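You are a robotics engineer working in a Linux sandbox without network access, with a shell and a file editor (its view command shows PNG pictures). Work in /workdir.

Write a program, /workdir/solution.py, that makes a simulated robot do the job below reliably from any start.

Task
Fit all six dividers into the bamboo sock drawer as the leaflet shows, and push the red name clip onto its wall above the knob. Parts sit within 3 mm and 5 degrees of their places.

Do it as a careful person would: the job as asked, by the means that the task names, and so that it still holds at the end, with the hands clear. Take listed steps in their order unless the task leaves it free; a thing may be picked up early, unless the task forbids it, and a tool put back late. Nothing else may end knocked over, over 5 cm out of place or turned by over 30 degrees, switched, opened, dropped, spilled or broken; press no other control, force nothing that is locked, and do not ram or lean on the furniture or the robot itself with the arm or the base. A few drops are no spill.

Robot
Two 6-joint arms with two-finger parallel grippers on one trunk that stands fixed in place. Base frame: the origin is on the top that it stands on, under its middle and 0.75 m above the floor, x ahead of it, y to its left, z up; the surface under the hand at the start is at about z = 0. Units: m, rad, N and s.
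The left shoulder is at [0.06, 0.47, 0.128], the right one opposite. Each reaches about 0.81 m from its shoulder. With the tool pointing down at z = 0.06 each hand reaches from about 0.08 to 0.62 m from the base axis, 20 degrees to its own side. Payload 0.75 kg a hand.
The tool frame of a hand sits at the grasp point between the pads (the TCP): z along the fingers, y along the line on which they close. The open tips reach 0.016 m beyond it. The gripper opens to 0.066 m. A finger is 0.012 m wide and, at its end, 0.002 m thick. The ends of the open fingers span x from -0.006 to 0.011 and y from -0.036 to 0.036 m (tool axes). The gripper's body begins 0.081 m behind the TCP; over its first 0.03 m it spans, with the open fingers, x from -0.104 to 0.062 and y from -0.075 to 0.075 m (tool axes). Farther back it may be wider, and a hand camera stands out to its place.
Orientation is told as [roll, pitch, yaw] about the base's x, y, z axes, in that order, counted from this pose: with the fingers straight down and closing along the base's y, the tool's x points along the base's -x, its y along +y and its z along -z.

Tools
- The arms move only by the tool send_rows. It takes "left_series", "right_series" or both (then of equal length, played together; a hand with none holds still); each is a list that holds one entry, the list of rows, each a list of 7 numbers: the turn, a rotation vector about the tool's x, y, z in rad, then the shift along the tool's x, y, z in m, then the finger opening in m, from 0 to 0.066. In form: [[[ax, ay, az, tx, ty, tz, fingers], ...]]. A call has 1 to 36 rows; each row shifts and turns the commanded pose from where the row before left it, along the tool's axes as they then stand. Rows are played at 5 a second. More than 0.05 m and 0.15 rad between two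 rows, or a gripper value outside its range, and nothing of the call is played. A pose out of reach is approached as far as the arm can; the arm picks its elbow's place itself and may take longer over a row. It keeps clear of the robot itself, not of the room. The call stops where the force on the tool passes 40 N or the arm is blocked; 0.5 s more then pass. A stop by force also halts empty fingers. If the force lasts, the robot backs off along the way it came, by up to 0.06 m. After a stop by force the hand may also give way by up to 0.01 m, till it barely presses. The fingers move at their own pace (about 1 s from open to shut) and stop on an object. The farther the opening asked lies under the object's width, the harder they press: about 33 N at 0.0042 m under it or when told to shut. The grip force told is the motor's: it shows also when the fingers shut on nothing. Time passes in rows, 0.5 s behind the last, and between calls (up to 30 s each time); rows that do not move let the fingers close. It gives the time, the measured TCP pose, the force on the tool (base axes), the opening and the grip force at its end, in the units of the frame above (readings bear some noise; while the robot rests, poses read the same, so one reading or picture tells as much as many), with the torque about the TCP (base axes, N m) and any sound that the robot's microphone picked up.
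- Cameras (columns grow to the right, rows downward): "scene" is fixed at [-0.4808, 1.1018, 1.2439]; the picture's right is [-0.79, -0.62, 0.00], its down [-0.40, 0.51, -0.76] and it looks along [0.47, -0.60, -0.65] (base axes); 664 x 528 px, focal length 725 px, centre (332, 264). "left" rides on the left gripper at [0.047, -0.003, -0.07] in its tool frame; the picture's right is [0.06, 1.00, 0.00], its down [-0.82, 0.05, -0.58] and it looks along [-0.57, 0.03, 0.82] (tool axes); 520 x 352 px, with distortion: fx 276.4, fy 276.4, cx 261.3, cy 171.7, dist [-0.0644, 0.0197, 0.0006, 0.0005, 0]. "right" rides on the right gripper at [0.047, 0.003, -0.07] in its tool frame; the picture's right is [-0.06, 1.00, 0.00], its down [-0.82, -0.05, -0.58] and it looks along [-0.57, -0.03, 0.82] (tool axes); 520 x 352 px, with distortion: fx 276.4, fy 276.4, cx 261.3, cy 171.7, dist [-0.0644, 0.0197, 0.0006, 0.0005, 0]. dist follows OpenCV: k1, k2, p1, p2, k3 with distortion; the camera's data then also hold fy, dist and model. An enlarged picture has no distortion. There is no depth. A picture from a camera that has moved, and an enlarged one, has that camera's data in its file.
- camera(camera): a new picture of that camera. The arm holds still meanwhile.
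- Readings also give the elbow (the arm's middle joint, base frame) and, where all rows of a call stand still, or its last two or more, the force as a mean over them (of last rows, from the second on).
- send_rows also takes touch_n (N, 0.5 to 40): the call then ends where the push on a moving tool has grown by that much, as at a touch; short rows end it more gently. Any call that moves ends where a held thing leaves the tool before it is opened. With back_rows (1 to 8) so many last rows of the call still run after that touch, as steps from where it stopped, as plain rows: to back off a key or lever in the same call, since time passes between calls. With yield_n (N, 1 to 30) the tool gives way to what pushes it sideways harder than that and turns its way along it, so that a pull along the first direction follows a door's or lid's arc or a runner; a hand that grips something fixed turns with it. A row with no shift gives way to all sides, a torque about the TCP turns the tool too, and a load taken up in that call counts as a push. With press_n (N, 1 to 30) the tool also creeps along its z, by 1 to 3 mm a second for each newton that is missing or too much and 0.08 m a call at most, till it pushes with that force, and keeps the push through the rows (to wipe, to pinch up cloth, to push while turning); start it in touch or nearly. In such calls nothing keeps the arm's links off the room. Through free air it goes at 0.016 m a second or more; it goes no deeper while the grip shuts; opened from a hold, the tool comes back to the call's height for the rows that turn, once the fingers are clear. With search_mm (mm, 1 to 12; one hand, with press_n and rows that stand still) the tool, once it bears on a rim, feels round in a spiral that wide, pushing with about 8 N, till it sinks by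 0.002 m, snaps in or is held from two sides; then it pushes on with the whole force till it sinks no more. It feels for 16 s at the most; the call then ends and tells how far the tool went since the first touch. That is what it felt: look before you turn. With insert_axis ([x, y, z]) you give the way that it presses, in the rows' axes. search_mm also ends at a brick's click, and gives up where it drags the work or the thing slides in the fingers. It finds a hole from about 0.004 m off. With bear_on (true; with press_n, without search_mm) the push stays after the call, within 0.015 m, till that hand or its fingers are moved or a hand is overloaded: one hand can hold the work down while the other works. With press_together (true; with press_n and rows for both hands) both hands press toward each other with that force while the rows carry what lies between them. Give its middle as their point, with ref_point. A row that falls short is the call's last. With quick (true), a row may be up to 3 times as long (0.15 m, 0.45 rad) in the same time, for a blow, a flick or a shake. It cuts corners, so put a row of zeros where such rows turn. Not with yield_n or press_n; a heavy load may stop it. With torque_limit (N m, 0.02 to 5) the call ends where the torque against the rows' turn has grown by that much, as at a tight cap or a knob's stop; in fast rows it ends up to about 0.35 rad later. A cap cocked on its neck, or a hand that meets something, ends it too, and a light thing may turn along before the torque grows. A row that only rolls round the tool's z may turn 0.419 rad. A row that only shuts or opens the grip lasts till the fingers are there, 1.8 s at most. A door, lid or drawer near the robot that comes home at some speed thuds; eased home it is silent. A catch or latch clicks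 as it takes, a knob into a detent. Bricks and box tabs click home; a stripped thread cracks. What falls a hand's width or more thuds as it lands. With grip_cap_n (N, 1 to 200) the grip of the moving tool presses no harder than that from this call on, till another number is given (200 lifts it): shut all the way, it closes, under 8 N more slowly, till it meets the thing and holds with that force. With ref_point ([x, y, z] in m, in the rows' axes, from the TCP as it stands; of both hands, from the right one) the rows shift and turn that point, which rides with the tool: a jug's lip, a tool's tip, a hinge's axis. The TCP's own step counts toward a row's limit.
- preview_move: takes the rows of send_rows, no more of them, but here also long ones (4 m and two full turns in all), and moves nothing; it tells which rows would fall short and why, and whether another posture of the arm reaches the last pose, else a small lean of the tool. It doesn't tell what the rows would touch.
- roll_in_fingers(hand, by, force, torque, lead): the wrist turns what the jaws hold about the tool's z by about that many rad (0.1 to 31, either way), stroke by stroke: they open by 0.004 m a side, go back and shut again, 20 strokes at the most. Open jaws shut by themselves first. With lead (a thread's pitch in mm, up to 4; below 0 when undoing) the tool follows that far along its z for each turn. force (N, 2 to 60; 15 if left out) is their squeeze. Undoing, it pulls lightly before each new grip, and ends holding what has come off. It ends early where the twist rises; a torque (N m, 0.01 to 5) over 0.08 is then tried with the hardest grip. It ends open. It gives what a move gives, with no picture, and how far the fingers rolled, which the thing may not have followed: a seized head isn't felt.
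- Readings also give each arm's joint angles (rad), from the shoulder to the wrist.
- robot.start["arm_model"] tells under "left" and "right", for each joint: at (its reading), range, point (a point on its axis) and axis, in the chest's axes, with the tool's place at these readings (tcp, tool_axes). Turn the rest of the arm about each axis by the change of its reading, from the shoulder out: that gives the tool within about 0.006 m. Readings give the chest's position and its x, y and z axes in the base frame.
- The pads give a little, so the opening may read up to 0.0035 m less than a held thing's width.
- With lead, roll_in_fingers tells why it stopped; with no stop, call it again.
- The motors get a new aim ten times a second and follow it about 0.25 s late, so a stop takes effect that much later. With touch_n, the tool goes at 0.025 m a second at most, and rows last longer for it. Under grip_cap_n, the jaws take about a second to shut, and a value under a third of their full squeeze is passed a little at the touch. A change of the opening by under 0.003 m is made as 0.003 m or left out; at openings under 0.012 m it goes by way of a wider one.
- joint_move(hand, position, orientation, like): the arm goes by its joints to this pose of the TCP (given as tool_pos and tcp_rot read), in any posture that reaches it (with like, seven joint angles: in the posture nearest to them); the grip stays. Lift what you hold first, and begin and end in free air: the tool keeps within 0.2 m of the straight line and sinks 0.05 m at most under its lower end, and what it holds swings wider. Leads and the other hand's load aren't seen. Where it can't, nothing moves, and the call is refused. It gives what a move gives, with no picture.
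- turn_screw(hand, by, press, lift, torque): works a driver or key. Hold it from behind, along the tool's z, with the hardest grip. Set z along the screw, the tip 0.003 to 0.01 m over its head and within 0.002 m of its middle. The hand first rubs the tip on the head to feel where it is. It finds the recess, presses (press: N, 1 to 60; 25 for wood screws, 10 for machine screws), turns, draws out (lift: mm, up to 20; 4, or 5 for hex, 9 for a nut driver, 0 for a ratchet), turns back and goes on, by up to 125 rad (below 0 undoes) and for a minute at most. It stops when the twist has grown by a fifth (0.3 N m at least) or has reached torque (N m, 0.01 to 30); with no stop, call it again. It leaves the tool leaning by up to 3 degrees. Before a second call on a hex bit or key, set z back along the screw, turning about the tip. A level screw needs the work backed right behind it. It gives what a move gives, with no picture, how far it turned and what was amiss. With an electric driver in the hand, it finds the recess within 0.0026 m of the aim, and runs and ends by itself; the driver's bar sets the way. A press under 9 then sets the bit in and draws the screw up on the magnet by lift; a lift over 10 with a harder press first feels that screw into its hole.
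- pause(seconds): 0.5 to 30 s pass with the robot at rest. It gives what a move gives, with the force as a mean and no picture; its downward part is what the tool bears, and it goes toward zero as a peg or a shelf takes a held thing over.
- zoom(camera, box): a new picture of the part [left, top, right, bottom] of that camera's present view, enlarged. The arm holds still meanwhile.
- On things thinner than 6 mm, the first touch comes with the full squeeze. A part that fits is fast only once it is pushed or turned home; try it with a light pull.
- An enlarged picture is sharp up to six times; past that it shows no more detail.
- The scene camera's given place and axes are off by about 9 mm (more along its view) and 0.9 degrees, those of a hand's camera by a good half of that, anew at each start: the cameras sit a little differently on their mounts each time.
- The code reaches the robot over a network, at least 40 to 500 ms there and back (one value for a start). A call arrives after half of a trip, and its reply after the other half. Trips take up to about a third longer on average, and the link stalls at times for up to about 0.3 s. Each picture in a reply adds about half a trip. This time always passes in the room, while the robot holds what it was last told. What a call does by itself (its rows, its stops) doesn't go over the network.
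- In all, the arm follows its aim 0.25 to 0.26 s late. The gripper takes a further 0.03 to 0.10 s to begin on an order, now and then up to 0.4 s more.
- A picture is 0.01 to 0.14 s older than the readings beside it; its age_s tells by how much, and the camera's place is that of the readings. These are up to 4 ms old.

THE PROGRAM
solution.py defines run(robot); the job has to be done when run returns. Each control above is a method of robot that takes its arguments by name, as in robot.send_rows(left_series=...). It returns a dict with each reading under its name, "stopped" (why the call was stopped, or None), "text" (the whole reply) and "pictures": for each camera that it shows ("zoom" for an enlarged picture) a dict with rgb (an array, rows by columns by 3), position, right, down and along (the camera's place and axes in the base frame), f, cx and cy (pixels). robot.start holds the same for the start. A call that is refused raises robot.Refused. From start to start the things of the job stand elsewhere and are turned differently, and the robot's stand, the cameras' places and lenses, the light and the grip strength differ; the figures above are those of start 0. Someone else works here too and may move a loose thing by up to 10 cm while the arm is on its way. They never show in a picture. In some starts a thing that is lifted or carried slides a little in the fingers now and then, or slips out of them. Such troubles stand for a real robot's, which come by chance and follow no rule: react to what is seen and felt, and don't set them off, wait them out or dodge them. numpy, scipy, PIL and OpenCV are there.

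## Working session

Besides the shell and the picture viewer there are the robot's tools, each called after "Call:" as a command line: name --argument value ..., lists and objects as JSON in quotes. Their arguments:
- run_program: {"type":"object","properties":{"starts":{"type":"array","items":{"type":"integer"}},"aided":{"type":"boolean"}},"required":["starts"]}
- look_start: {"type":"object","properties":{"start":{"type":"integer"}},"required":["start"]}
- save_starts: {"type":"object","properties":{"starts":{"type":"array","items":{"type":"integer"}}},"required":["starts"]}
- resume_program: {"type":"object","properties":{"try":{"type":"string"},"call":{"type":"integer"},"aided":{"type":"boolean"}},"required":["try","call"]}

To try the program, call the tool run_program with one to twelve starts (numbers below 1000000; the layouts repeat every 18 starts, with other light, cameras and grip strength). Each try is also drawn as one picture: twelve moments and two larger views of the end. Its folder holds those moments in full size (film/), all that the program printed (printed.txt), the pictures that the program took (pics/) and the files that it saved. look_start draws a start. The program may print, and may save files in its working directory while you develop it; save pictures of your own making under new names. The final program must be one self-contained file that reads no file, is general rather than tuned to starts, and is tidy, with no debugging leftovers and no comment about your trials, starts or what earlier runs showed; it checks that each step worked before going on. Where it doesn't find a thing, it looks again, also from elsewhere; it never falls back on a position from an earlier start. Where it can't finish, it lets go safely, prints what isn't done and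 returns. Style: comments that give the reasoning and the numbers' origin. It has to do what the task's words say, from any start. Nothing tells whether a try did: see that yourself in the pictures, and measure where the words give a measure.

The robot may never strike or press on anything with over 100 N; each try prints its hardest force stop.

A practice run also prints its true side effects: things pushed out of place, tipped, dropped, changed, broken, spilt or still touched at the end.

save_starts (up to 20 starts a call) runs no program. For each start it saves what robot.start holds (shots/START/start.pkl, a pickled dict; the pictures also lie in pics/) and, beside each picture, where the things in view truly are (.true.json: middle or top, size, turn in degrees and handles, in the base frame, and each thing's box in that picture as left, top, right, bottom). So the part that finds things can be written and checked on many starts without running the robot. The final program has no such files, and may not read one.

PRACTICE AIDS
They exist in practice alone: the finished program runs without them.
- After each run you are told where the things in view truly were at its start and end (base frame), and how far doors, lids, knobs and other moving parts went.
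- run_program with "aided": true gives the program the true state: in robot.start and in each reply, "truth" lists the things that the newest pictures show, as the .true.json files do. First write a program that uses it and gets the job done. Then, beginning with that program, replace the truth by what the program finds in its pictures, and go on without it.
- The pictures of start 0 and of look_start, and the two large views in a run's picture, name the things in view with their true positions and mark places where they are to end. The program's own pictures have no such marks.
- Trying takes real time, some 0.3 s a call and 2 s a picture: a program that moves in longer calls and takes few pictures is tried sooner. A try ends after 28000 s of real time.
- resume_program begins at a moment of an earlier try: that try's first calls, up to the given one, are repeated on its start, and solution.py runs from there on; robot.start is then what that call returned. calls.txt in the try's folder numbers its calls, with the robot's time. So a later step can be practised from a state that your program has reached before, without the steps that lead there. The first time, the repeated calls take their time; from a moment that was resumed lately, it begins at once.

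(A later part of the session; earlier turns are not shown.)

```bash
cd /workdir && cat src/p8_job.py dev/tail.py dev/drop.py dev/why.py
```

```text
# ---------------------------------------------------------------------------------------------
# The job
# ---------------------------------------------------------------------------------------------

def ends_off(part, goal, height=0.0):
    """How far the part's two ends, so high above its foot, are from the goal's, in its axes."""
    ends = np.outer((-1, 1), (part.shape.half_length, 0, 0)) + (0, 0, height)
    return apply(inverse(goal) @ part.T, ends) - ends


class Job(Planner):
    """Does the leaflet's steps."""

    def take(self, arm, part, grip):
        """Grips a part where it rests or where the other hand holds it, unless it has moved."""
        giver, width = self.holder(part), width_in(part.shape, grip)
        arm.opening, expected = WIDE, part.T
        self.travel(arm, part.T @ inverse(grip) @ shift(z=-UP))
        self.look([part], [arm, giver] if giver else [arm])
        if np.abs(ends_off(part, expected)).max() > 0.012:
            log('moved', ends_off(part, expected).ravel() / MM)
            return
        goal = part.T @ inverse(grip)
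        arm.set_fingers(min(width + NARROW, WIDE))
        for stop in (goal @ shift(z=-0.025), goal):
            arm.line(stop)
            arm.trim(stop, within=MM)
        log('at grip', offset(arm.tool(), goal) / MM)
        arm.set_fingers(0.0)
        log('width', arm.width / MM)
        if not width - 3.7 * MM < arm.width < width + 3 * MM:  # the pads give by up to 3.5 mm
            raise Trouble('the grip missed it')
        arm.load, arm.grip = part, squared(part.shape, inverse(arm.tool()) @ part.T)
        if giver:
            self.let_go(giver)
        else:
            arm.line(shift(z=LIFT) @ arm.tool())

    def let_go(self, arm):
        arm.load = None
        arm.set_fingers(min(arm.width + NARROW, WIDE))
        arm.line(arm.tool() @ shift(z=-UP))

    def hand_over(self, giver, part, T, grip):
        taker = self.other(giver)
        self.travel(giver, T @ inverse(giver.grip))
        self.watch(taker, part)  # from the side first: on its way in, it sees the part edge-on
        self.look([part], self.arms)
        self.take(taker, part, grip)

    def set_down(self, arm, part, T):
        self.travel(arm, shift(z=LIFT) @ T @ inverse(arm.grip))
        arm.line(shift(z=-MM) @ T @ inverse(arm.grip), pace=0.25)
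        part.T = T
        self.let_go(arm)

    def insert(self, arm, part, seat):
        """Lines a held part up over its seat, lowers it in, presses it home and checks it."""
        entry = RIM - seat[2, 3]  # its height above its seat when it reaches the rim

        def goal(height=0.0):
            return self.drawer.T @ shift(z=height) @ seat

        def go(height):
            arm.line(goal(height) @ inverse(arm.grip), pace=0.2)

        def trim():
            arm.trim(goal() @ inverse(arm.grip), arm.grip)

        def creep(top, bottom):
            for height in np.arange(top - 4 * MM, bottom, -4 * MM):
                go(height)
                trim()

        def measure():
            self.look([self.drawer, part], self.arms, apply(goal(), part.shape.corners))
            log('ends', ends_off(part, goal()).ravel() / MM, 'grip', offset(arm.grip, grip0) / MM)
            return ends_off(part, goal())

        def line_up():
            for _ in range(4):
                trim()
                off = measure()
                if np.abs(off[:, :2]).max() < MM:  # the chamfers catch about 2.5 mm
                    break
            return off[:, 2].mean()

        grip0 = arm.grip
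        self.travel(arm, goal(entry + 0.025) @ inverse(arm.grip))
        self.watch(self.other(arm), part)
        for _ in range(4):
            measure()
            if not self.can(arm, part, goal(), arm.grip, entry):
                return  # it has slid too far in the fingers; the next step changes the grip
            go(entry + 6 * MM)
            creep(line_up(), entry)
            go(entry - 7 * MM)
            if measure()[:, 2].max() < entry - 2.5 * MM:  # both ends have entered
                break
            go(entry + 0.02)
        else:
            raise Trouble('it does not go in')
        if part.shape is CLIP:  # nothing guides it along the wall
            creep(entry - 7 * MM, 2 * MM)
            line_up()
        go(-MM)
        for force in (12, 26):  # push fits take up to 24 N
            if measure()[:, 2].min() > 2 * MM or part.shape is CLIP and force < 20:
                arm.push_down(force)
        for _ in range(3):  # the push may have shifted the clip along the wall
            if part.shape is not CLIP or np.abs(measure()[:, 0]).max() < 1.3 * MM:
                break
            go(4 * MM)
            line_up()
            go(-MM)
        self.let_go(arm)
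        arm.set_fingers(WIDE)
        measure()
        if self.seat_of(part, seat) is None:
            raise Trouble('it does not seem to sit in its place')

    def seat_of(self, part, place):
        """The place, turned as the part is, if it sits there. Only its top shows well. With that
        in place, the grooves hold a divider upright and along its length; for the clip, the
        task's 3 mm along the wall are cut by what the measurement may be off."""
        limits = np.array([2.2 if part.shape is CLIP else 8, 2.5, 2.7]) * MM
        for seat in (place, place @ turn(z=np.pi)):
            off = ends_off(part, self.drawer.T @ seat, part.shape.height)
            if not self.holder(part) and part.T[2, 2] > 0.99 and (np.abs(off) < limits).all():
                return seat
        return None

    def advance(self, part, place, leeway):
        """Takes the next step on a part's way to its place; False if there is no way."""
        for arm, grip, step, how in self.ways(part, place, leeway):
            if step == 'fit':
                T = self.way_in(arm, part, grip, place)[0]
            else:
                T = (self.meeting if step == 'pass' else self.free_spot)(arm, part, grip, *how)
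            if T is None:
                continue
            log('==', NAMES[part.shape], arm.side, 'has' if arm.load else 'takes', desc(grip), step, desc(how[0]) if step == 'pass' else '')
            if not arm.load:
                self.take(arm, part, grip)
            elif step == 'fit':
                self.insert(arm, part, T)
            elif step == 'pass':
                self.hand_over(arm, part, T, *how)
            else:
                self.set_down(arm, part, T)
            return True
        return False

    def back_off(self):
        """Gets both hands out of wherever a failed step has left them."""
        reply = self.robot.pause(seconds=1)  # what has fallen comes to rest
        for arm in self.arms:
            arm.read(reply)
        for arm in sorted(self.arms, key=lambda each: each.load is not None):
            with contextlib.suppress(Trouble, self.robot.Refused):
                room = arm.clearance(arm.q, self.obstacles(arm.load), WIDE)
                if room < 0.02 and arm.load:
                    arm.line(shift(z=max(0.11 - arm.load.corners()[:, 2].min(), 0)) @ arm.tool())
                elif room < 0.02 or not arm.load and arm.width < NARROW:
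                    self.let_go(arm)

    def put_away(self):
        """Sets down on the mat whatever a hand still holds."""
        for arm in self.arms:
            for roll in (0, np.pi / 2, -np.pi / 2, np.pi):
                with contextlib.suppress(Trouble, self.robot.Refused):
                    T = self.free_spot(arm, arm.load, arm.grip, roll) if arm.load else None
                    if T is not None:
                        self.set_down(arm, arm.load, T)

    def fill(self, shape, place):
        """Gets a part of this shape to the place. After each mishap it takes stock and goes on."""
        self.mishaps, astray = 0, False
        for _ in range(30):
            try:
                keep(self)
                if astray:
                    if self.mishaps % 3 == 0:  # the same grip keeps failing: start afresh
                        self.put_away()
                    self.survey()
                    astray = False
                parts = [part for part in self.loose() if part.shape is shape]
                for part in parts:
                    if self.seat_of(part, place) is not None:
                        self.seats[part] = self.seat_of(part, place)
                        return True
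                held = [part for part in parts if self.holder(part)]
                if not held:
                    for arm in self.arms:
                        arm.calibrate()
                # A fallen part may be in the others' way, so it comes first; then the nearest.
                parts.sort(key=lambda part: (part.upright(), np.linalg.norm(
                    part.middle() - self.drawer.middle())))
                if not any(self.advance(part, place, leeway)
                           for leeway in (0, 3, 6) for part in held or parts):
                    raise Trouble('no hand gets at it' if parts else 'it is not to be seen')
            except (Trouble, self.robot.Refused) as trouble:
                log('TROUBLE', trouble)
                print(f'{NAMES[shape]}: {trouble}')
                self.back_off()
                self.mishaps, astray = self.mishaps + 1, True
                if self.mishaps == 8:
                    break
        return False

    def places(self):
        """In the leaflet's order. The short dividers stand on the right, so those nearest to the
        left arm go to the places that only it reaches."""
        for y in LONG_GROOVES:
            yield LONG, shift(0, y * MM, FLOOR)
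        shorts = [shift(x * MM, 0, FLOOR) @ turn(z=np.pi / 2) for x in SHORT_GROOVES]
        for place in sorted(shorts, key=lambda T: -(self.drawer.T @ T)[1, 3]):
            yield SHORT, place
        # The clip straddles wall and lining, and its back rests on the rim.
        yield CLIP, self.front() @ shift(0, -99.5 * MM, RIM - 23 * MM)

    def work(self):
        for _ in range(4):
            try:
                self.survey()
                if abs(self.knob_votes) < 0.4:  # what one fair view of a long wall gives
                    raise Trouble('the knob is not to be seen')
                break
            except (Trouble, self.robot.Refused) as trouble:
                log('TROUBLE', trouble)
                print(f'first look round: {trouble}')
        else:
            return
        for shape, place in self.places():
            if not self.fill(shape, place):
                self.put_away()
                break
        for arm in self.arms:
            with contextlib.suppress(Trouble, self.robot.Refused):
                self.park(arm)


def run(robot):
    job = JOB[0] = Job(robot)
    job.work()
    for shape in (LONG, SHORT, CLIP):
        missing = PARTS.count(shape) - sum(part.shape is shape for part in job.seats)
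        if missing:
            print(f'Not done: {missing} x {NAMES[shape]} not fitted.')


# ---- development only ----
import sys, time
sys.path.insert(0, '/workdir/dev')
np.set_printoptions(precision=1, suppress=True, linewidth=220, legacy='1.25')
LOG = [sys.stdout, None]
def _one_thread():
    import ctypes
        lib = ctypes.CDLL(path)
        for name in ('openblas_set_num_threads', 'scipy_openblas_set_num_threads', 'scipy_openblas_set_num_threads64_', 'openblas_set_num_threads64_'):
            if hasattr(lib, name): getattr(lib, name)(1)
    cv2.setNumThreads(1)
_one_thread()
def log(*a):
    print(f'[{LOG[1].n if LOG[1] else 0}|{time.process_time():.0f}]', *[round(float(x), 2) if isinstance(x, (float, np.floating)) else x for x in a], file=LOG[0], flush=True)
_run = run
def run(robot):
    from rec import Rec
    import traceback
    cv2.setNumThreads(1)
    if 'left' not in robot.start['pictures']:  # resumed
        start = dict(robot.send_rows(left_series=[[[0, 0, 0, 0, 0, -0.02, 0.066]] * 4]))
        start = dict(robot.pause(seconds=1))
        start['pictures'] = {c: robot.camera(camera=c)['pictures'][c] for c in ('left', 'right', 'scene')}
        robot.start.update(start)
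    LOG[:] = open('log.txt', 'w'), Rec(robot)
    try:
        _run(LOG[1])
    except Exception:
        log(traceback.format_exc()); print(LOG[1].n, traceback.format_exc().strip().splitlines()[-1][:200])
JOB = [None]
def draw(view, bodies, world):
    im = view.rgb.copy(); o = view.outline(bodies, world)
    if len(o.points):
        gap, w, _ = view.match(o, 2)
        for p, g, a in zip(o.pixels, gap, w): cv2.circle(im, tuple(np.round(p).astype(int)), 0 if a > 0 and abs(g) < 1 else 1, (0, 0, 255) if a > 0 and abs(g) < 1 else (255, 0, 255), -1)
    return im
def show(bench, views):
    import os
    d = getattr(LOG[1], '__dict__', {}).get('d', '.') + '/looks'; os.makedirs(d, exist_ok=True)
    ims = [draw(v, bench.things, bench.things) for v in views]
    cols = max(len(ims) // 2, 1)
    side = np.zeros((706, 520 * cols, 3), np.uint8)
    for i, im in enumerate(ims[1:]): side[353 * (i % 2):353 * (i % 2) + im.shape[0], 520 * (i // 2):520 * (i // 2) + im.shape[1]] = im[::-1, ::-1][:353, :520]
    cv2.imwrite(f'{d}/{LOG[1].n:03d}.jpg', np.hstack([np.pad(ims[0], ((0, 706 - len(ims[0])), (0, 0), (0, 0))), side])[..., ::-1], [cv2.IMWRITE_JPEG_QUALITY, 92])
def desc(g):
    t = inverse(g); return f"[x{t[0,3]/MM:.0f} z{t[2,3]/MM:.0f} dir {(t[:3,2]*100).astype(int)} cl {'xyz'[np.abs(t[:3,1]).argmax()]} c{'+' if t[0,0]>0 else '-'}]"
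def keep(job):
    import pickle, os
    if type(job.robot).__name__ != 'Rec': return
    shapes = dict(DRAWER=DRAWER, BOARD=BOARD, LONG=LONG, SHORT=SHORT, CLIP=CLIP)
    state = dict(scene=job.scene_pose, knob=job.knob_votes, racks=[('LONG' if b.shape is RACKS[LONG] else 'SHORT', b.T) for b in job.fixtures if b.shape in RACKS.values()], things=[([k for k, v in shapes.items() if v is b.shape][0], b.T, job.seats.get(b)) for b in job.things],
                 arms=[{k: (job.things.index(v) if k == 'load' and v else v) for k, v in a.__dict__.items() if k not in ('robot', 'lens')} for a in job.arms])
    os.makedirs('states', exist_ok=True); pickle.dump(state, open(f'states/{job.robot.n:03d}.pkl', 'wb'))
def restore(job, path):
    import pickle
    state = pickle.load(open(path, 'rb')) if isinstance(path, str) else __import__('copy').deepcopy(path)
    job.scene_pose, job.things, job.seats = state['scene'], [], {}
    for name, T, seat in state['things']:
        b = Body(globals()[name], T); job.things.append(b)
        if seat is not None: job.seats[b] = seat
    job.drawer, job.board = job.things[:2]
    job.knob_votes = state.get('knob', 1); job.fixtures = job.surroundings() + [Body(RACKS[globals()[n]], T) for n, T in state.get('racks', [])]
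    for a, d in zip(job.arms, state['arms']):
        a.__dict__.update(d)
        if a.load is not None: a.load = job.things[a.load]
"""Offline: where a dropped part comes to rest (penalty contacts), and whether the planner copes."""
from kinsim import *
def simple(b):
    s=b.shape
    if s is DRAWER:
        B=[((-165,-105,0),(165,105,12))]+[((-165,y,0),(165,y+11,72)) for y in(-105,94)]+[((x,-105,0),(x+11,105,72)) for x in(-165,154)]
        return [(b.T,np.array(l)*MM,np.array(h)*MM) for l,h in B]
    if s in PARTS: return [(b.T,s.low.min(0),s.high.max(0))]
    return [(b.T,l,h) for l,h in zip(s.low,s.high)]
def settle(j,part,rng,kick=1.0):
    s=part.shape; r=2.5*MM; half=np.array([s.half_length,s.half_width,s.height/2])
    g=[np.linspace(-h+r,h-r,max(int(2*(h-r)/.004)+1,1)) if h>r+1e-4 else [0] for h in half]
    P=np.array(list(itertools.product(*g)))
    boxes=[x for b in j.obstacles(part)[1:] for x in simple(b)]
    m=.05; I=m/3*(np.sum(half**2)-half**2); R=part.T[:3,:3].copy(); x=part.middle(); v=rng.normal(0,.02,3)*kick; w=rng.normal(0,.6,3)*kick; dt=4e-4; calm=0
    for it in range(5000):
        p=P@R.T+x
        if it%10==0:
            act=[]
            for T,l,h in boxes:
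                L=(p-T[:3,3])@T[:3,:3]; i=np.flatnonzero((np.maximum(l-L,L-h).max(1)<.011))
                if len(i): act.append((T,l,h,i))
        i=np.flatnonzero(p[:,2]<MAT_Z+r); C=[(p[i],np.tile([0,0,1.],(len(i),1)),MAT_Z+r-p[i,2])] if len(i) else []
        for T,l,h,i in act:
            L=(p[i]-T[:3,3])@T[:3,:3]; d=L-np.clip(L,l,h); n=np.linalg.norm(d,axis=1); k=(n<r)&(n>0)
            if k.any(): C.append((p[i][k],d[k]/n[k,None]@T[:3,:3].T,r-n[k]))
        F=np.array([0,0,-9.8*m]); M=np.zeros(3)
        for q,n,pen in C:
            a=q-x; u=v+np.cross(w,a); un=(u*n).sum(1); fn=np.maximum(40000*pen-22*un,0)/len(q); ut=u-un[:,None]*n; sp=np.linalg.norm(ut,axis=1)+1e-9
            f=fn[:,None]*n-ut*(np.minimum(.5*fn,15*sp/len(q))/sp)[:,None]; F=F+f.sum(0); M+=np.cross(a,f).sum(0)
        v=v+F/m*dt; w=w+R@((R.T@M)/I)*dt; x=x+v*dt; R=matrix(w*dt)@R
        calm=calm+1 if np.linalg.norm(v)<.02 and np.linalg.norm(w)<.5 else 0
        if calm>150: break
    part.T=pose(R,x)@shift(z=-half[2])
def case(seed):
    rng=np.random.default_rng(seed); j=bench(seed%18); places=list(j.places()); stage=rng.integers(7)
    def nxt(shape): return min((b for b in j.loose() if b.shape is shape),key=lambda b:np.linalg.norm(b.middle()-j.drawer.middle()))
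    for shape,place in places[:stage]:
        b=nxt(shape); j.seats[b]=place; b.T=j.drawer.T@place
    part=nxt(places[stage][0]); kind='lift' if rng.random()<.5 else 'carry'
    f=f'/tmp/drop/{seed}.pkl'
    if os.path.exists(f): part.T=pickle.load(open(f,'rb'))
    else:
        if kind=='lift': part.T=shift(*rng.normal(0,.003,2),rng.uniform(.03,.09))@part.T@turn(*rng.normal(0,.03,3))
        else:
            a=shift(z=.1)@part.T; b=shift(z=.085 if part.shape is not CLIP else .05)@j.drawer.T@places[stage][1]; t=min(rng.uniform(.2,1.2),1); part.T=nudge(a,t*offset(b,a))
        settle(j,part,rng); pickle.dump(part.T,open(f,'wb'))
    return j,part,places[stage:],kind
import os,contextlib; os.makedirs('/tmp/drop',exist_ok=True)
if __name__=='__main__':
  for seed in map(int,sys.argv[1:]):
    j,part,places,kind=case(seed); patch(j); t0=time.time(); rng=np.random.default_rng(seed)
    c=apply(inverse(j.drawer.T),part.corners())/MM
    print(seed,kind,NAMES[part.shape][:5],7-len(places),'mid',c.mean(0).round().astype(int),'z',int(c[:,2].min()),int(c[:,2].max()),'up',part.T[2,:3].round(1),end=' : ')
    [j.go_to_any(a,[tool_pose(*p)]) for pair in ROUND[-2:] for a,p in sorted(zip(j.arms,pair),key=lambda e:-abs(e[1][1]))]
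    try:
        for shape,place in places:
            j.fill(shape,place)
            if part in j.seats: break
            settle(j,part,rng,0)
    except Done: pass
    print('OK' if part in j.seats else 'FAIL',f'{time.time()-t0:.0f}s',flush=True)
from drop import *
import collections
for seed in map(int,sys.argv[1:]):
    j,part,places,kind=case(seed); patch(j); main.log=lambda *a:None
    try:
        with contextlib.redirect_stdout(io.StringIO()):
            for shape,place in places:
                j.fill(shape,place)
                if part in j.seats: break
    except Done: pass
    print(seed,NAMES[part.shape],'at',part.middle(),'x',part.T[:3,0],'drawer',j.drawer.T[:2,3],heading(j.drawer.T)/DEG); print(apply(inverse(j.drawer.T),part.corners()[[0,1,4,5]]).ravel()/MM)
    c=collections.Counter(); obs=j.obstacles(part); best={}
    for (cost,grip),arm in itertools.product(FITTING[shape]+PASSING[shape]+FETCHING[shape],j.arms):
        tool=part.T@inverse(grip)
        if tool[2,2]>=-.4: continue
        qs=[arm.solve(P,.03) for P in (tool,tool@shift(z=-UP),shift(z=LIFT)@tool)]
        if any(q is None for q in qs): c[arm.side,'ik',tuple(q is None for q in qs)]+=1; continue
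        o=min(width_in(shape,grip)+NARROW,WIDE)
        g,k,i=min((arm.clearance(q,[b],f,False)-sp*MM,k,i) for k,(q,f,sp) in enumerate(zip(qs,(o,WIDE,o),(0,8,8))) for i,b in enumerate(obs))
        key=arm.side,NAMES.get(obs[i].shape,i) if g<0 else 'ok',k; c[key]+=1; best[key]=max(best.get(key,-99),round(g/MM,1))
    print([(k,v,best.get(k)) for k,v in c.items()],len(j.ways(part,place,0)))
```

```bash
cd /workdir && cat src/p3_vision.py
```

```text
# ---------------------------------------------------------------------------------------------
# Fitting outlines to pictures
# ---------------------------------------------------------------------------------------------

class Outline:
    """Edge points as a view should show them.

    owner: index of the body; axis: the body's axis along which the edge runs; points: in the
    base frame; normals: across the edge in the picture; change: the step in shade along them;
    faint: whether it may well not show: a crease in shadow, or an edge against unknown things.
    """

    def __init__(self, owner, axis, points, pixels, normals, change, faint):
        self.owner, self.axis, self.points, self.pixels = owner, axis, points, pixels
        self.normals, self.change, self.faint = normals, change, faint
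        self.contrast = np.linalg.norm(change, axis=1)


def agreement(step, size):
    """A step along the expected change of shade, discounted where the whole step (of that size)
    points elsewhere: fully up to 45 degrees off, not at all from 73 degrees on."""
    return np.maximum(step, 0) * np.clip((step / (size + 1e-6) - 0.3) / 0.4, 0, 1)


FULL_EDGE = 0.35  # an edge with this share of the typical contrast counts in full


class View:
    """A picture, its camera's pose (T) and the doubt about that. The camera's own hand (in the
    camera's axes) and the other parts of the robot hide some of the things."""

    def __init__(self, picture, T, doubt, others=(), hand=None):
        self.lens, self.f, self.others, self.hand = picture, picture['f'], list(others), hand
        self.rgb = np.ascontiguousarray(picture['rgb'], np.uint8)
        self.soft = cv2.GaussianBlur(self.rgb.astype(np.float32), (0, 0), 0.7)
        self.size = np.array(self.rgb.shape[1::-1])
        self.T, self.expected, self.doubt = T, T, doubt
        self.arm = self.q = None  # the arm that carries the camera, and its joints

    def screens(self):
        return self.others + ([Body(self.hand.shape, self.T @ self.hand.T)] if self.hand else [])

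    def pixels(self, local):
        """Pixels of points given in the camera's axes; whole numbers are pixel middles."""
        lens, depth = self.lens, np.maximum(local[..., 2], 1e-3)
        x, y = np.clip(local[..., 0] / depth, -3, 3), np.clip(local[..., 1] / depth, -3, 3)
        if lens.get('dist') is not None:
            k1, k2, p1, p2, k3 = map(float, lens['dist'])
            r2 = x * x + y * y
            k = 1 + r2 * (k1 + r2 * (k2 + r2 * k3))
            x, y = (x * k + 2 * p1 * x * y + p2 * (r2 + 2 * x * x),
                    y * k + p1 * (r2 + 2 * y * y) + 2 * p2 * x * y)
        return np.stack([self.f * x + lens['cx'] - 0.5,
                         lens.get('fy', self.f) * y + lens['cy'] - 0.5], -1)

    def project(self, points):
        return self.pixels(apply(inverse(self.T), points))

    def rays(self, pixels):
        if not len(pixels):
            return np.zeros((0, 3))
        lens = self.lens
        K = np.array([[self.f, 0, lens['cx'] - 0.5], [0, lens.get('fy', self.f), lens['cy'] - 0.5],
                      [0, 0, 1]])
        dist = None if lens.get('dist') is None else np.array(lens['dist'], float)
        flat = cv2.undistortPoints(np.array(pixels, float).reshape(-1, 1, 2), K, dist)[:, 0]
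        return np.c_[flat, np.ones(len(flat))] @ self.T[:3, :3].T

    def on_level(self, pixels, z):
        """Where the pixels' rays meet the level z (far off for rays that never do)."""
        rays = self.rays(pixels)
        return self.T[:3, 3] + rays * ((z - self.T[2, 3]) / np.minimum(rays[:, 2], -1e-3))[:, None]

    def shows(self, pixels, margin=3):
        return ((pixels > margin) & (pixels < self.size - 1 - margin)).all(-1)

    def colours(self, pixels):
        pixels = np.float32(pixels)
        return cv2.remap(self.soft, pixels[..., 0], pixels[..., 1], cv2.INTER_LINEAR,
                         borderMode=cv2.BORDER_REPLICATE)

    def lines(self):
        detector, shades = cv2.createLineSegmentDetector(), shade(self.soft)
        planes = [cv2.cvtColor(self.rgb, cv2.COLOR_RGB2GRAY),
                  np.uint8(np.clip(100 + 70 * (shades[..., 1] + shades[..., 2]), 0, 255))]
        found = [detector.detect(plane)[0] for plane in planes]
        return np.concatenate([np.zeros((1, 1, 4))] + [f for f in found if f is not None])

    def segments(self, hues):
        """The two ends of each straight edge that has one of these hues on a side."""
        a, b = self.lines[..., :2], self.lines[..., 2:]
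        beside = (a + b) / 2 + unit(b - a) @ [[0, 1], [-1, 0]] * [[-2], [2]]
        off_hue = np.linalg.norm(shade(self.colours(beside))[..., None, 1:] - hues, axis=-1)
        return self.lines[off_hue.min((1, 2)) < 0.35 + 0.2 * np.abs(hues).max()].reshape(-1, 2, 2)

    def outline(self, bodies, world, spacing=4, whole=False):
        """The bodies' edge points that nothing in the world hides, spacing pixels apart."""
        eye, found = self.T[:3, 3], []
        for owner, body in enumerate(bodies):
            shape = body.shape
            points = apply(body.T, shape.points)
            pixels = self.project(points)
            i = np.flatnonzero(((points - eye) @ self.T[:3, 2] > 0.02)
                               & self.shows(pixels, -300 if whole else 3))
            tangents = shape.tangents[i] @ body.T[:3, :3].T
            along = self.project(points[i] + tangents * MM) - pixels[i]
            pitch = np.linalg.norm(along, axis=1) + 1e-6
            keep = ((shape.rank[i] % np.ceil(spacing / pitch).astype(int) == 0)
                    & (pitch * shape.count[i] > 1.5))
            i = i[keep]
            found.append((np.full(len(i), owner), shape.axis[i], points[i], pixels[i],
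                          tangents[keep], along[keep]))
        owner, axis, points, pixels, tangents, along = map(np.concatenate, zip(*found))
        # Rays about a pixel to either side of each point tell which two faces meet there.
        rays = points - eye
        distance = np.linalg.norm(rays, axis=1)
        aside = unit(np.cross(rays, tangents)) * (1.2 * distance / self.f)[:, None]
        normals = unit(along) @ [[0, 1], [-1, 0]]
        normals *= np.sign(((self.project(points + aside) - pixels) * normals).sum(1))[:, None]
        hits = cast(eye, np.r_[rays, rays + aside, rays - aside], world + self.screens())
        depth, met, material, sideward = (a.reshape(3, -1) for a in hits)
        change = SHADES[material[1], sideward[1]] - SHADES[material[2], sideward[2]]
        keep = (((1 - depth[0]) * distance < 0.7 * MM) & ((1 - depth.min(0)) * distance < 15 * MM)
                & (np.linalg.norm(change, axis=1) > 0.2) & (material != MATERIAL['dark']).all(0))
        joined = (np.minimum(depth[1:], 2).max(0) - 1) * self.f < 10  # neither face lies far behind
        faint = ((material[1] == material[2])
                 | joined & ((met[1] != met[2]) | (sideward[1] != sideward[2]))
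                 | np.isin(material[1:], (MATERIAL['beyond'], MATERIAL['table'])).any(0))
        return Outline(*(a[keep] for a in (owner, axis, points, pixels, normals, change, faint)))

    def match(self, outline, reach):
        """For each point: how far along its normal the picture's edge is, a weight (0 to 1), and
        how much brighter it gets there (-1 to 1)."""
        if not len(outline.points):
            return np.zeros((3, 0))
        steps = np.arange(-reach - 2, reach + 2.01, 0.5)
        pixels = outline.pixels[:, None] + steps[:, None] * outline.normals[:, None]
        along = (outline.normals @ [[0, 1], [-1, 0]])[:, None]
        rgb = sum(self.colours(pixels + k * along) for k in (-1.2, 0, 1.2)) / 3
        shades, steps = shade(rgb), steps[2:-2]
        change = shades[:, 4:] - shades[:, :-4]
        strength = agreement((change * unit(outline.change)[:, None]).sum(-1),
                             np.linalg.norm(change, axis=-1))
        # The slope of a logarithm peaks on an edge's dark side; times the brightness it doesn't.
        slope = strength * ((rgb[:, 4:] + rgb[:, :-4]).mean(-1) / 2 + 12)
        merit = np.minimum(strength / (FULL_EDGE * outline.contrast[:, None]), 1) + 0.1 * strength
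        peak = ((slope[:, 1:-1] >= slope[:, :-2]) & (slope[:, 1:-1] > slope[:, 2:])
                & (strength[:, 1:-1] > 0.045))  # above the cameras' grain
        score = peak * merit[:, 1:-1] * np.exp(-0.5 * (steps[1:-1] / reach) ** 2)
        row, best = np.arange(len(score)), score.argmax(1) + 1
        a, b, c = (slope[row, best + k] for k in (-1, 0, 1))
        gap = steps[best] + 0.25 * (a - c) / np.minimum(a - 2 * b + c, -1e-6)
        weight = np.where(score.max(1) > 0, np.minimum(merit[row, best], 1), 0)
        return np.where(weight > 0, gap, 0), weight, np.tanh(4 * change[row, best, 0])

    @functools.lru_cache(maxsize=1)
    def slopes(self):
        """The shade's slopes in eight directions, and their sizes."""
        down, right = (2 * g for g in np.gradient(shade(self.soft), axis=(0, 1)))
        slopes = [right * float(np.cos(a)) + down * float(np.sin(a)) for a in np.arange(8) * np.pi / 8]
        return [(g, np.sqrt(np.einsum('ijk,ijk->ij', g, g))) for g in slopes]

    @functools.lru_cache(maxsize=200)
    def edge_map(self, change, sector, slack):
        """How well an edge of this change and direction (16 sectors) shows near each pixel."""
        way = unit(np.array([change])) * (1 if sector < 8 else -1)
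        across, size = self.slopes()[sector % 8]
        along = cv2.transform(self.slopes()[(sector + 4) % 8][0], way)
        strength = agreement(cv2.transform(across, way), size) - np.abs(along) - 0.02
        merit = np.uint8(255 * np.clip(strength / (FULL_EDGE * np.linalg.norm(change)), 0, 1))
        disc = cv2.getStructuringElement(cv2.MORPH_ELLIPSE, (2 * slack + 1, 2 * slack + 1))
        return cv2.GaussianBlur(cv2.dilate(merit, disc), (0, 0), 0.6 * slack)

    def rate(self, outline, moves, slack):
        """For each of many moves (poses, applied in the base frame): how well the outline would
        lie on edges after it, give or take slack pixels. What leaves the picture counts a fifth."""
        if len(moves) > 3000:  # in halves, to spare memory
            return np.concatenate([self.rate(outline, m, slack) for m in np.array_split(moves, 2)])
        moves = np.float32(inverse(self.T) @ moves)
        sectors = np.round(np.arctan2(*outline.normals.T[::-1]) * 8 / np.pi).astype(int) % 16
        # Up to 40 points for each axis, or the long edges would drown the ends and slots.
        groups = [np.flatnonzero(outline.axis == k) for k in range(3)]
        chosen = np.concatenate([group[::len(group) // 40 + 1] for group in groups])
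        total = np.zeros(len(moves))
        if len(sectors):
            local = moves[:, :3] @ np.float32(np.c_[outline.points[chosen], np.ones(len(chosen))]).T
            pixels = np.round(self.pixels(local.transpose(2, 0, 1))).astype(int)
            inside, pixels = self.shows(pixels, 0), np.clip(pixels, 0, self.size - 1)
            for i, shown, at in zip(chosen, inside, pixels):
                merit = self.edge_map(tuple(outline.change[i]), sectors[i], slack)[at[:, 1], at[:, 0]]
                total += np.where(shown, merit / 255, 0.2)
        return total / max(len(chosen), 1)


class Fit:
    """Moves cameras and bodies till the bodies' outlines lie on the pictures' edges.

    beliefs: for each body that may move, (body, parent, pose, doubt): it is expected at that
    pose, relative to the parent if there is one, with these six standard deviations along and
    about its own axes. reaches: how many pixels far edges are sought, round by round.
    """

    def __init__(self, views, bodies, world, beliefs=(), reaches=(6, 4, 3, 2, 2), cameras=True):
        self.views, self.bodies = views, bodies
        beliefs = list(beliefs) + [(v, None, v.expected, v.doubt) for v in views if cameras]
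        self.slots = {b[0]: slice(6 * i, 6 * i + 6) for i, b in enumerate(beliefs)}
        for reach in reaches:
            J, gap, weight, pixels_per_metre = self.edge_rows(world, reach)
            B, miss = self.belief_rows(beliefs, J.shape[1])
            step = np.zeros(J.shape[1])
            for scale in np.geomspace(reach, max(reach / 4, 0.5), 6):  # Geman-McClure weights
                trust = weight / (1 + ((gap - J @ step) / scale) ** 2) ** 2
                self.information = J.T @ (trust[:, None] * J) + B.T @ B
                step = np.linalg.solve(self.information, J.T @ (trust * gap) - B.T @ miss)
            for thing, slot in self.slots.items():
                thing.T = nudge(thing.T, step[slot])
        self.hits = weight * (np.abs(gap - J @ step) < np.maximum(0.4 * MM * pixels_per_metre, 1))

    def edge_rows(self, world, reach):
        """How each unknown moves each edge point across its edge, and how far it should move."""
        rows = []
        for v, view in enumerate(self.views):
            outline = view.outline(self.bodies, world)
            points, n = outline.points, len(outline.points)
            across = np.stack([((view.project(points + 1e-5 * axis) - outline.pixels)
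                                * outline.normals).sum(1) / 1e-5 for axis in np.eye(3)], 1)
            J = np.zeros((n, 6 * len(self.slots)))
            movers = [(view, np.ones(n, bool), -1)]
            movers += [(body, outline.owner == i, 1) for i, body in enumerate(self.bodies)]
            for thing, own, sign in movers:
                if thing in self.slots:
                    lever = np.cross(points[own] - thing.T[:3, 3], across[own])
                    J[own, self.slots[thing]] = sign * np.c_[across[own], lever]
            rows.append((J, np.linalg.norm(across, axis=1), *view.match(outline, reach),
                         outline.owner, outline.axis, outline.faint, np.full(n, v)))
        J, pixels_per_metre, gap, weight, brighter, *labels = map(np.concatenate, zip(*rows))
        self.owner, self.axis, self.faint, self.seen_in = labels
        # Blur spreads bright faces, so that a thin part seems thicker, hence nearer, than it is.
        # How far is one more unknown for each body in each view.
        pairs = self.owner * len(self.views) + self.seen_in
        spread = brighter[:, None] * (pairs[:, None] == np.unique(pairs))
        return np.c_[J, spread], gap, weight, pixels_per_metre

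    def belief_rows(self, beliefs, unknowns):
        B, miss = np.eye(unknowns) / 0.7, np.zeros(unknowns)  # blur spreads by up to 0.7 pixels
        for thing, parent, T, doubt in beliefs:
            T = T if parent is None else parent.T @ T
            scale = np.kron(np.eye(2), T[:3, :3].T) / np.array(doubt)[:, None]
            slot = self.slots[thing]
            B[slot, slot], miss[slot] = scale, scale @ offset(thing.T, T)
            if parent in self.slots:
                carried = np.eye(6)
                carried[:3, 3:] = np.cross(T[:3, 3] - parent.T[:3, 3], np.eye(3))
                B[slot, self.slots[parent]] = -scale @ carried
        return B, miss

    def tally(self, bodies, view=None):
        """How many edge points were found, and how many expected, for each axis of the bodies."""
        counts = np.where(self.faint, 0.25 + 0.75 * self.hits, 1)
        if bodies:
            counts *= np.isin(self.owner, [self.bodies.index(body) for body in bodies])
        if view:
            counts *= self.seen_in == self.views.index(view)
        return [np.bincount(self.axis, weights, 3) for weights in (counts * self.hits, counts)]

    def share(self, *bodies, view=None):
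        """The share of the expected edges that were found: over 0.7 if right, under 0.55 if not.

        The root lets short edges count, and a few points alone can't reach a high share.
        """
        found, expected = self.tally(bodies, view)
        return (found / np.maximum(np.sqrt(expected), 1)).sum() / max(np.sqrt(expected).sum(), 9)

    def evidence(self, *bodies):
        """To rank rival poses: a pose gains nothing by having most of its edges hidden."""
        return (self.share(*bodies) - 0.45) * np.sqrt(self.tally(bodies)[1]).sum()

    def covariance(self, thing):
        """Of one thing's pose, with all else taken as known."""
        return np.linalg.inv(self.information[self.slots[thing], self.slots[thing]])


def doubt(metres, radians):
    return [metres] * 3 + [radians] * 3


def standing(metres, radians):
    """The doubt about a thing that stands upright on a level."""
    return [metres, metres, 0.1 * MM, 0.0005, 0.0005, radians]


def distinct(scores, places, apart, count):
    """Indices of the best scores whose places (rows of numbers) lie apart."""
    scores, chosen = np.array(scores, float), []
    while len(chosen) < count and scores.max(initial=0) > 0:
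        chosen.append(scores.argmax())
        scores[np.abs(places - places[chosen[-1]]).max(1) < apart] = 0
    return chosen


def orient(view, bodies, world, reach):
    """Finds the pose of a camera that may be turned by reach (rad) from where it was expected."""
    outline, turns = view.outline(bodies, world, spacing=8), span(reach, 4 / view.f)
    steps = np.array(list(itertools.product(turns, turns, span(reach, 0.025),
                                            span(reach / 8, 0.01))))
    poses = np.array([view.T @ pose(matrix(s[:3]), (0, 0, s[3])) for s in steps])
    scores = view.rate(outline, view.T @ np.linalg.inv(poses), slack=2)
    results = []
    for T in [view.T] + list(poses[distinct(scores, steps[:, :2], 6 / view.f, 3)]):
        view.T = T
        results.append((Fit([view], bodies, world, reaches=(8, 5, 3, 2, 2)), view.T))
    fit, view.T = max(results, key=lambda result: result[0].share())
    return fit


def anywhere(points, _):
    """Which points lie on the part of the table that the arms can work on."""
    return (np.abs(points[:, 0] - 0.38) < 0.3) & (np.abs(points[:, 1] - 0.1) < 0.6)


def near(T, reach):
    return lambda points, more: np.linalg.norm(points[:, :2] - T[:2, 3], axis=1) < reach + more


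def level_edges(view, hues, z, shortest, longest, where):
    """Straight edges beside such hues, taken to lie level at z: (middle, direction, length)."""
    ends = view.on_level(view.segments(hues).reshape(-1, 2), z).reshape(-1, 2, 3)
    middle, along = ends.mean(1), ends[:, 1] - ends[:, 0]
    length, angle = np.linalg.norm(along, axis=1), np.arctan2(along[:, 1], along[:, 0])
    usable = (length > shortest) & (length < longest) & where(middle, 0.55 * longest)
    places = np.c_[middle, length / 4]
    return [(middle[i], angle[i], length[i]) for i in distinct(length * usable, places, 3 * MM, 50)]


def candidates(view, shape, rests, world, where, count, slack=2):
    """The likeliest poses of a shape, from the picture's straight edges.

    rests: (T, z, half) for each edge of the shape that may be the one seen: T puts that edge
    on the x axis, z is its height above the table and half is half its length.
    """
    poses, scores = [], []
    for rest, z, half in rests:
        edges = level_edges(view, shape.hues, z, min(0.8 * half, 0.03), 2.2 * half, where)
        for middle, angle, length in edges:
            slides = np.array([turn(z=a) @ shift(x=x) for a in span(0.001 / length, 0.003 / half)
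                               for x in span(max(half - length / 2, 0) + 4 * MM, 4 * MM)])
            for flip in (0, np.pi):
                frame = shift(*middle) @ turn(z=angle + flip)
                body = Body(shape, frame @ rest)
                outline = view.outline([body], world + [body], spacing=8, whole=True)
                if len(outline.points) >= 8:
                    slid = frame @ slides @ rest
                    rating = view.rate(outline, slid @ inverse(body.T), slack) * where(slid[:, :3, 3], 0)
                    poses.append(slid[rating.argmax()])
                    scores.append(rating.max())
    return likeliest(shape, poses, scores, count)


def likeliest(shape, poses, scores, count):
    """The best rated of the poses, without near repeats."""
    corners = np.array([apply(T, shape.corners) for T in poses]).reshape(-1, 8, 3)
    places = np.c_[corners.min(1), corners.max(1), corners[:, ::2].mean(1)]
    return [poses[i] for i in distinct(scores, places, 8 * MM, count) if scores[i] > 0.3]


def upright_rests(shape, half_length=None, half_width=None, ends=False):
    """The top edges of a shape that stands on the mat, as candidates wants them."""
    a, b = half_length or shape.half_length, half_width or shape.half_width
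    rests = [(shift(y=b, z=-shape.height), MAT_Z + shape.height, a)]
    if ends:
        rests.append((shift(y=a, z=-shape.height) @ turn(z=np.pi / 2), MAT_Z + shape.height, b))
    return rests


def strange_segments(view, shape, world):
    """The longest straight edges of a shape's hues that belong to none of the known things."""
    known = np.zeros(view.rgb.shape[:2], np.uint8)
    for pixel in view.outline(world, world, spacing=3).pixels:
        cv2.circle(known, tuple(map(round, pixel)), 2, 1, -1)
    ends = np.clip(view.segments(shape.hues), 0, view.size - 1)
    along = np.int32(np.linspace(ends[:, 0], ends[:, 1], 9) + 0.5)
    middles = ends.mean(1)
    strange = ((known[along[..., 1], along[..., 0]].mean(0) < 0.6)
               & anywhere(view.on_level(middles, 0.03), 0)
               & (cast(view.T[:3, 3], view.rays(middles), view.screens())[0] == np.inf))
    length = np.linalg.norm(ends[:, 1] - ends[:, 0], axis=1) * strange
    return ends[distinct(length * (length > 12), middles, 2, 40)]


def edges_in_space(views, shape, world):
    """The ends of such edges in the base frame, from where their pictures in two views cross."""
    segments = {view: strange_segments(view, shape, world) for view in views}
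    rays = {view: view.rays(segments[view].reshape(-1, 2)).reshape(-1, 2, 3) for view in views}
    edges = []
    for a, b in itertools.permutations(views, 2):
        planes = unit(np.cross(rays[b][:, 0], rays[b][:, 1])).T
        depths = (b.T[:3, 3] - a.T[:3, 3]) @ planes / (rays[a] @ planes + 1e-12)
        ends = a.T[:3, 3] + depths[..., None] * rays[a][:, :, None]
        edges.append(ends.transpose(0, 2, 1, 3).reshape(-1, 2, 3))
    edges = np.concatenate(edges)
    length = np.linalg.norm(edges[:, 1] - edges[:, 0], axis=1)
    possible = ((np.abs(edges[..., 2] - 0.1) < 0.105).all(1) & anywhere(edges.mean(1), 0)
                & (length > 0.02) & (length < 2.1 * shape.half_length))
    edges, length = edges[possible], length[possible]
    # Any two lines cross somewhere; a true edge also lies on one in the other views.
    along, support = np.linspace(edges[:, 0], edges[:, 1], 12), np.zeros(len(edges))
    for view in views:
        drawn = np.zeros(view.rgb.shape[:2], np.uint8)
        cv2.polylines(drawn, list(np.int32(segments[view] + 0.5)), False, 1, 2)
        pixels = np.int32(np.clip(view.project(along) + 0.5, 0, view.size - 1))
        support += drawn[pixels[..., 1], pixels[..., 0]].mean(0)
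    places = np.c_[edges.mean(1), length / 4]
    return edges[distinct((support - 1.3) * np.sqrt(length), places, 8 * MM, 10)]


def fallen_candidates(views, shape, world, count):
    """The likeliest poses of a shape that may lie or lean any way: each of its four long edges
    is laid along each edge seen in space, then slid along it and rolled about it."""
    families = []
    for a, b in edges_in_space(views, shape, world):
        way, length = unit(b - a), np.linalg.norm(b - a)
        frame = shift(*(a + b) / 2) @ turn(z=np.arctan2(way[1], way[0])) @ turn(y=-np.arcsin(way[2]))
        moves = np.array([shift(x=x) @ turn(x=roll) for roll in span(12 * DEG, 6 * DEG)
                          for x in span(max(shape.half_length - length / 2, 0) + 4 * MM, 4 * MM)])
        for (_, y, z), roll in itertools.product(shape.corners[:4], range(0, 360, 30)):
            rest = turn(x=roll * DEG) @ shift(0, -y, -z)
            body = Body(shape, frame @ rest)
            if body.middle()[2] > 0 and (body.middle() - frame[:3, 3]) @ frame[:3, 2] < 0.026:
                families.append((body, frame @ moves @ rest))
    ratings = [np.zeros(len(poses)) for _, poses in families]
    weights = np.full(len(families), 3.0)  # so that a pose which is hardly in view rates low
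    for view in views:
        for i, (body, poses) in enumerate(families):
            outline = view.outline([body], world + [body], spacing=8)
            weight = np.sqrt(len(outline.points))
            ratings[i] += weight * view.rate(outline, poses @ inverse(body.T), slack=2)
            weights[i] += weight
    best = [poses[rating.argmax()] for (_, poses), rating in zip(families, ratings)]
    return likeliest(shape, best, [r.max() / w for r, w in zip(ratings, weights)], count)


# A finger's edges against the background, as its hand's camera sees them (tool frame, mm; y is
# counted from the pad): the far side, the tip and the near side.
FINGER_EDGES = np.array([[(-13.7, 3.39, -20), (-1.0, 0, 16)], [(0.0, 0, 16), (6.8, 0, 16)],
                         [(9.0, 1.53, 16), (16.1, 17.56, -20)]]) * MM


class FingerView(View):
    """A hand camera's picture of its own open fingers; T is the camera in the tool frame."""

    def outline(self, bodies=(), world=()):
        lines = [(edge + (0, WIDE / 2, 0)) * (1, s, 1) for s in (-1, 1) for edge in FINGER_EDGES]
        runs = [np.linspace(a, b, int(np.linalg.norm(b - a) / MM))[1:-1] for a, b in lines]
        points = np.concatenate(runs)
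        tangents = np.concatenate([np.gradient(run, axis=0) for run in runs])
        pixels, none = self.project(points), np.zeros(len(points), int)
        normals = unit(self.project(points + 0.1 * tangents) - pixels) @ [[0, -1], [1, 0]]
        return Outline(none, none, points, pixels, normals * np.sign(points[:, 1:2]),
                       np.tile([0.8, 0, 0], (len(points), 1)), none)


def camera_mount(pictures, nominal):
    """Where a hand camera truly sits, from its fingers. In the mean of pictures from many poses
    only they stay sharp. Mounts differ by up to 2 cm, but by only a fraction of a degree."""
    mean = np.mean([picture['rgb'] for picture in pictures], 0)
    view = FingerView(dict(pictures[0], rgb=mean), nominal, doubt(6 * MM, 0.004))
    steps = np.array(list(itertools.product(span(0.016, MM), span(0.016, MM), span(0.024, 2 * MM))))
    poses = np.array([nominal @ shift(*step) for step in steps])
    scores = view.rate(view.outline(), nominal @ np.linalg.inv(poses), slack=2)
    results = []
    for i in distinct(scores + 1e-3, steps, 3 * MM, 6):
        view.T = poses[i]
        results.append((Fit([view], [], [], reaches=(6, 4, 3, 2, 2)).share(), view.T))
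    return max(results, key=lambda result: result[0])
```

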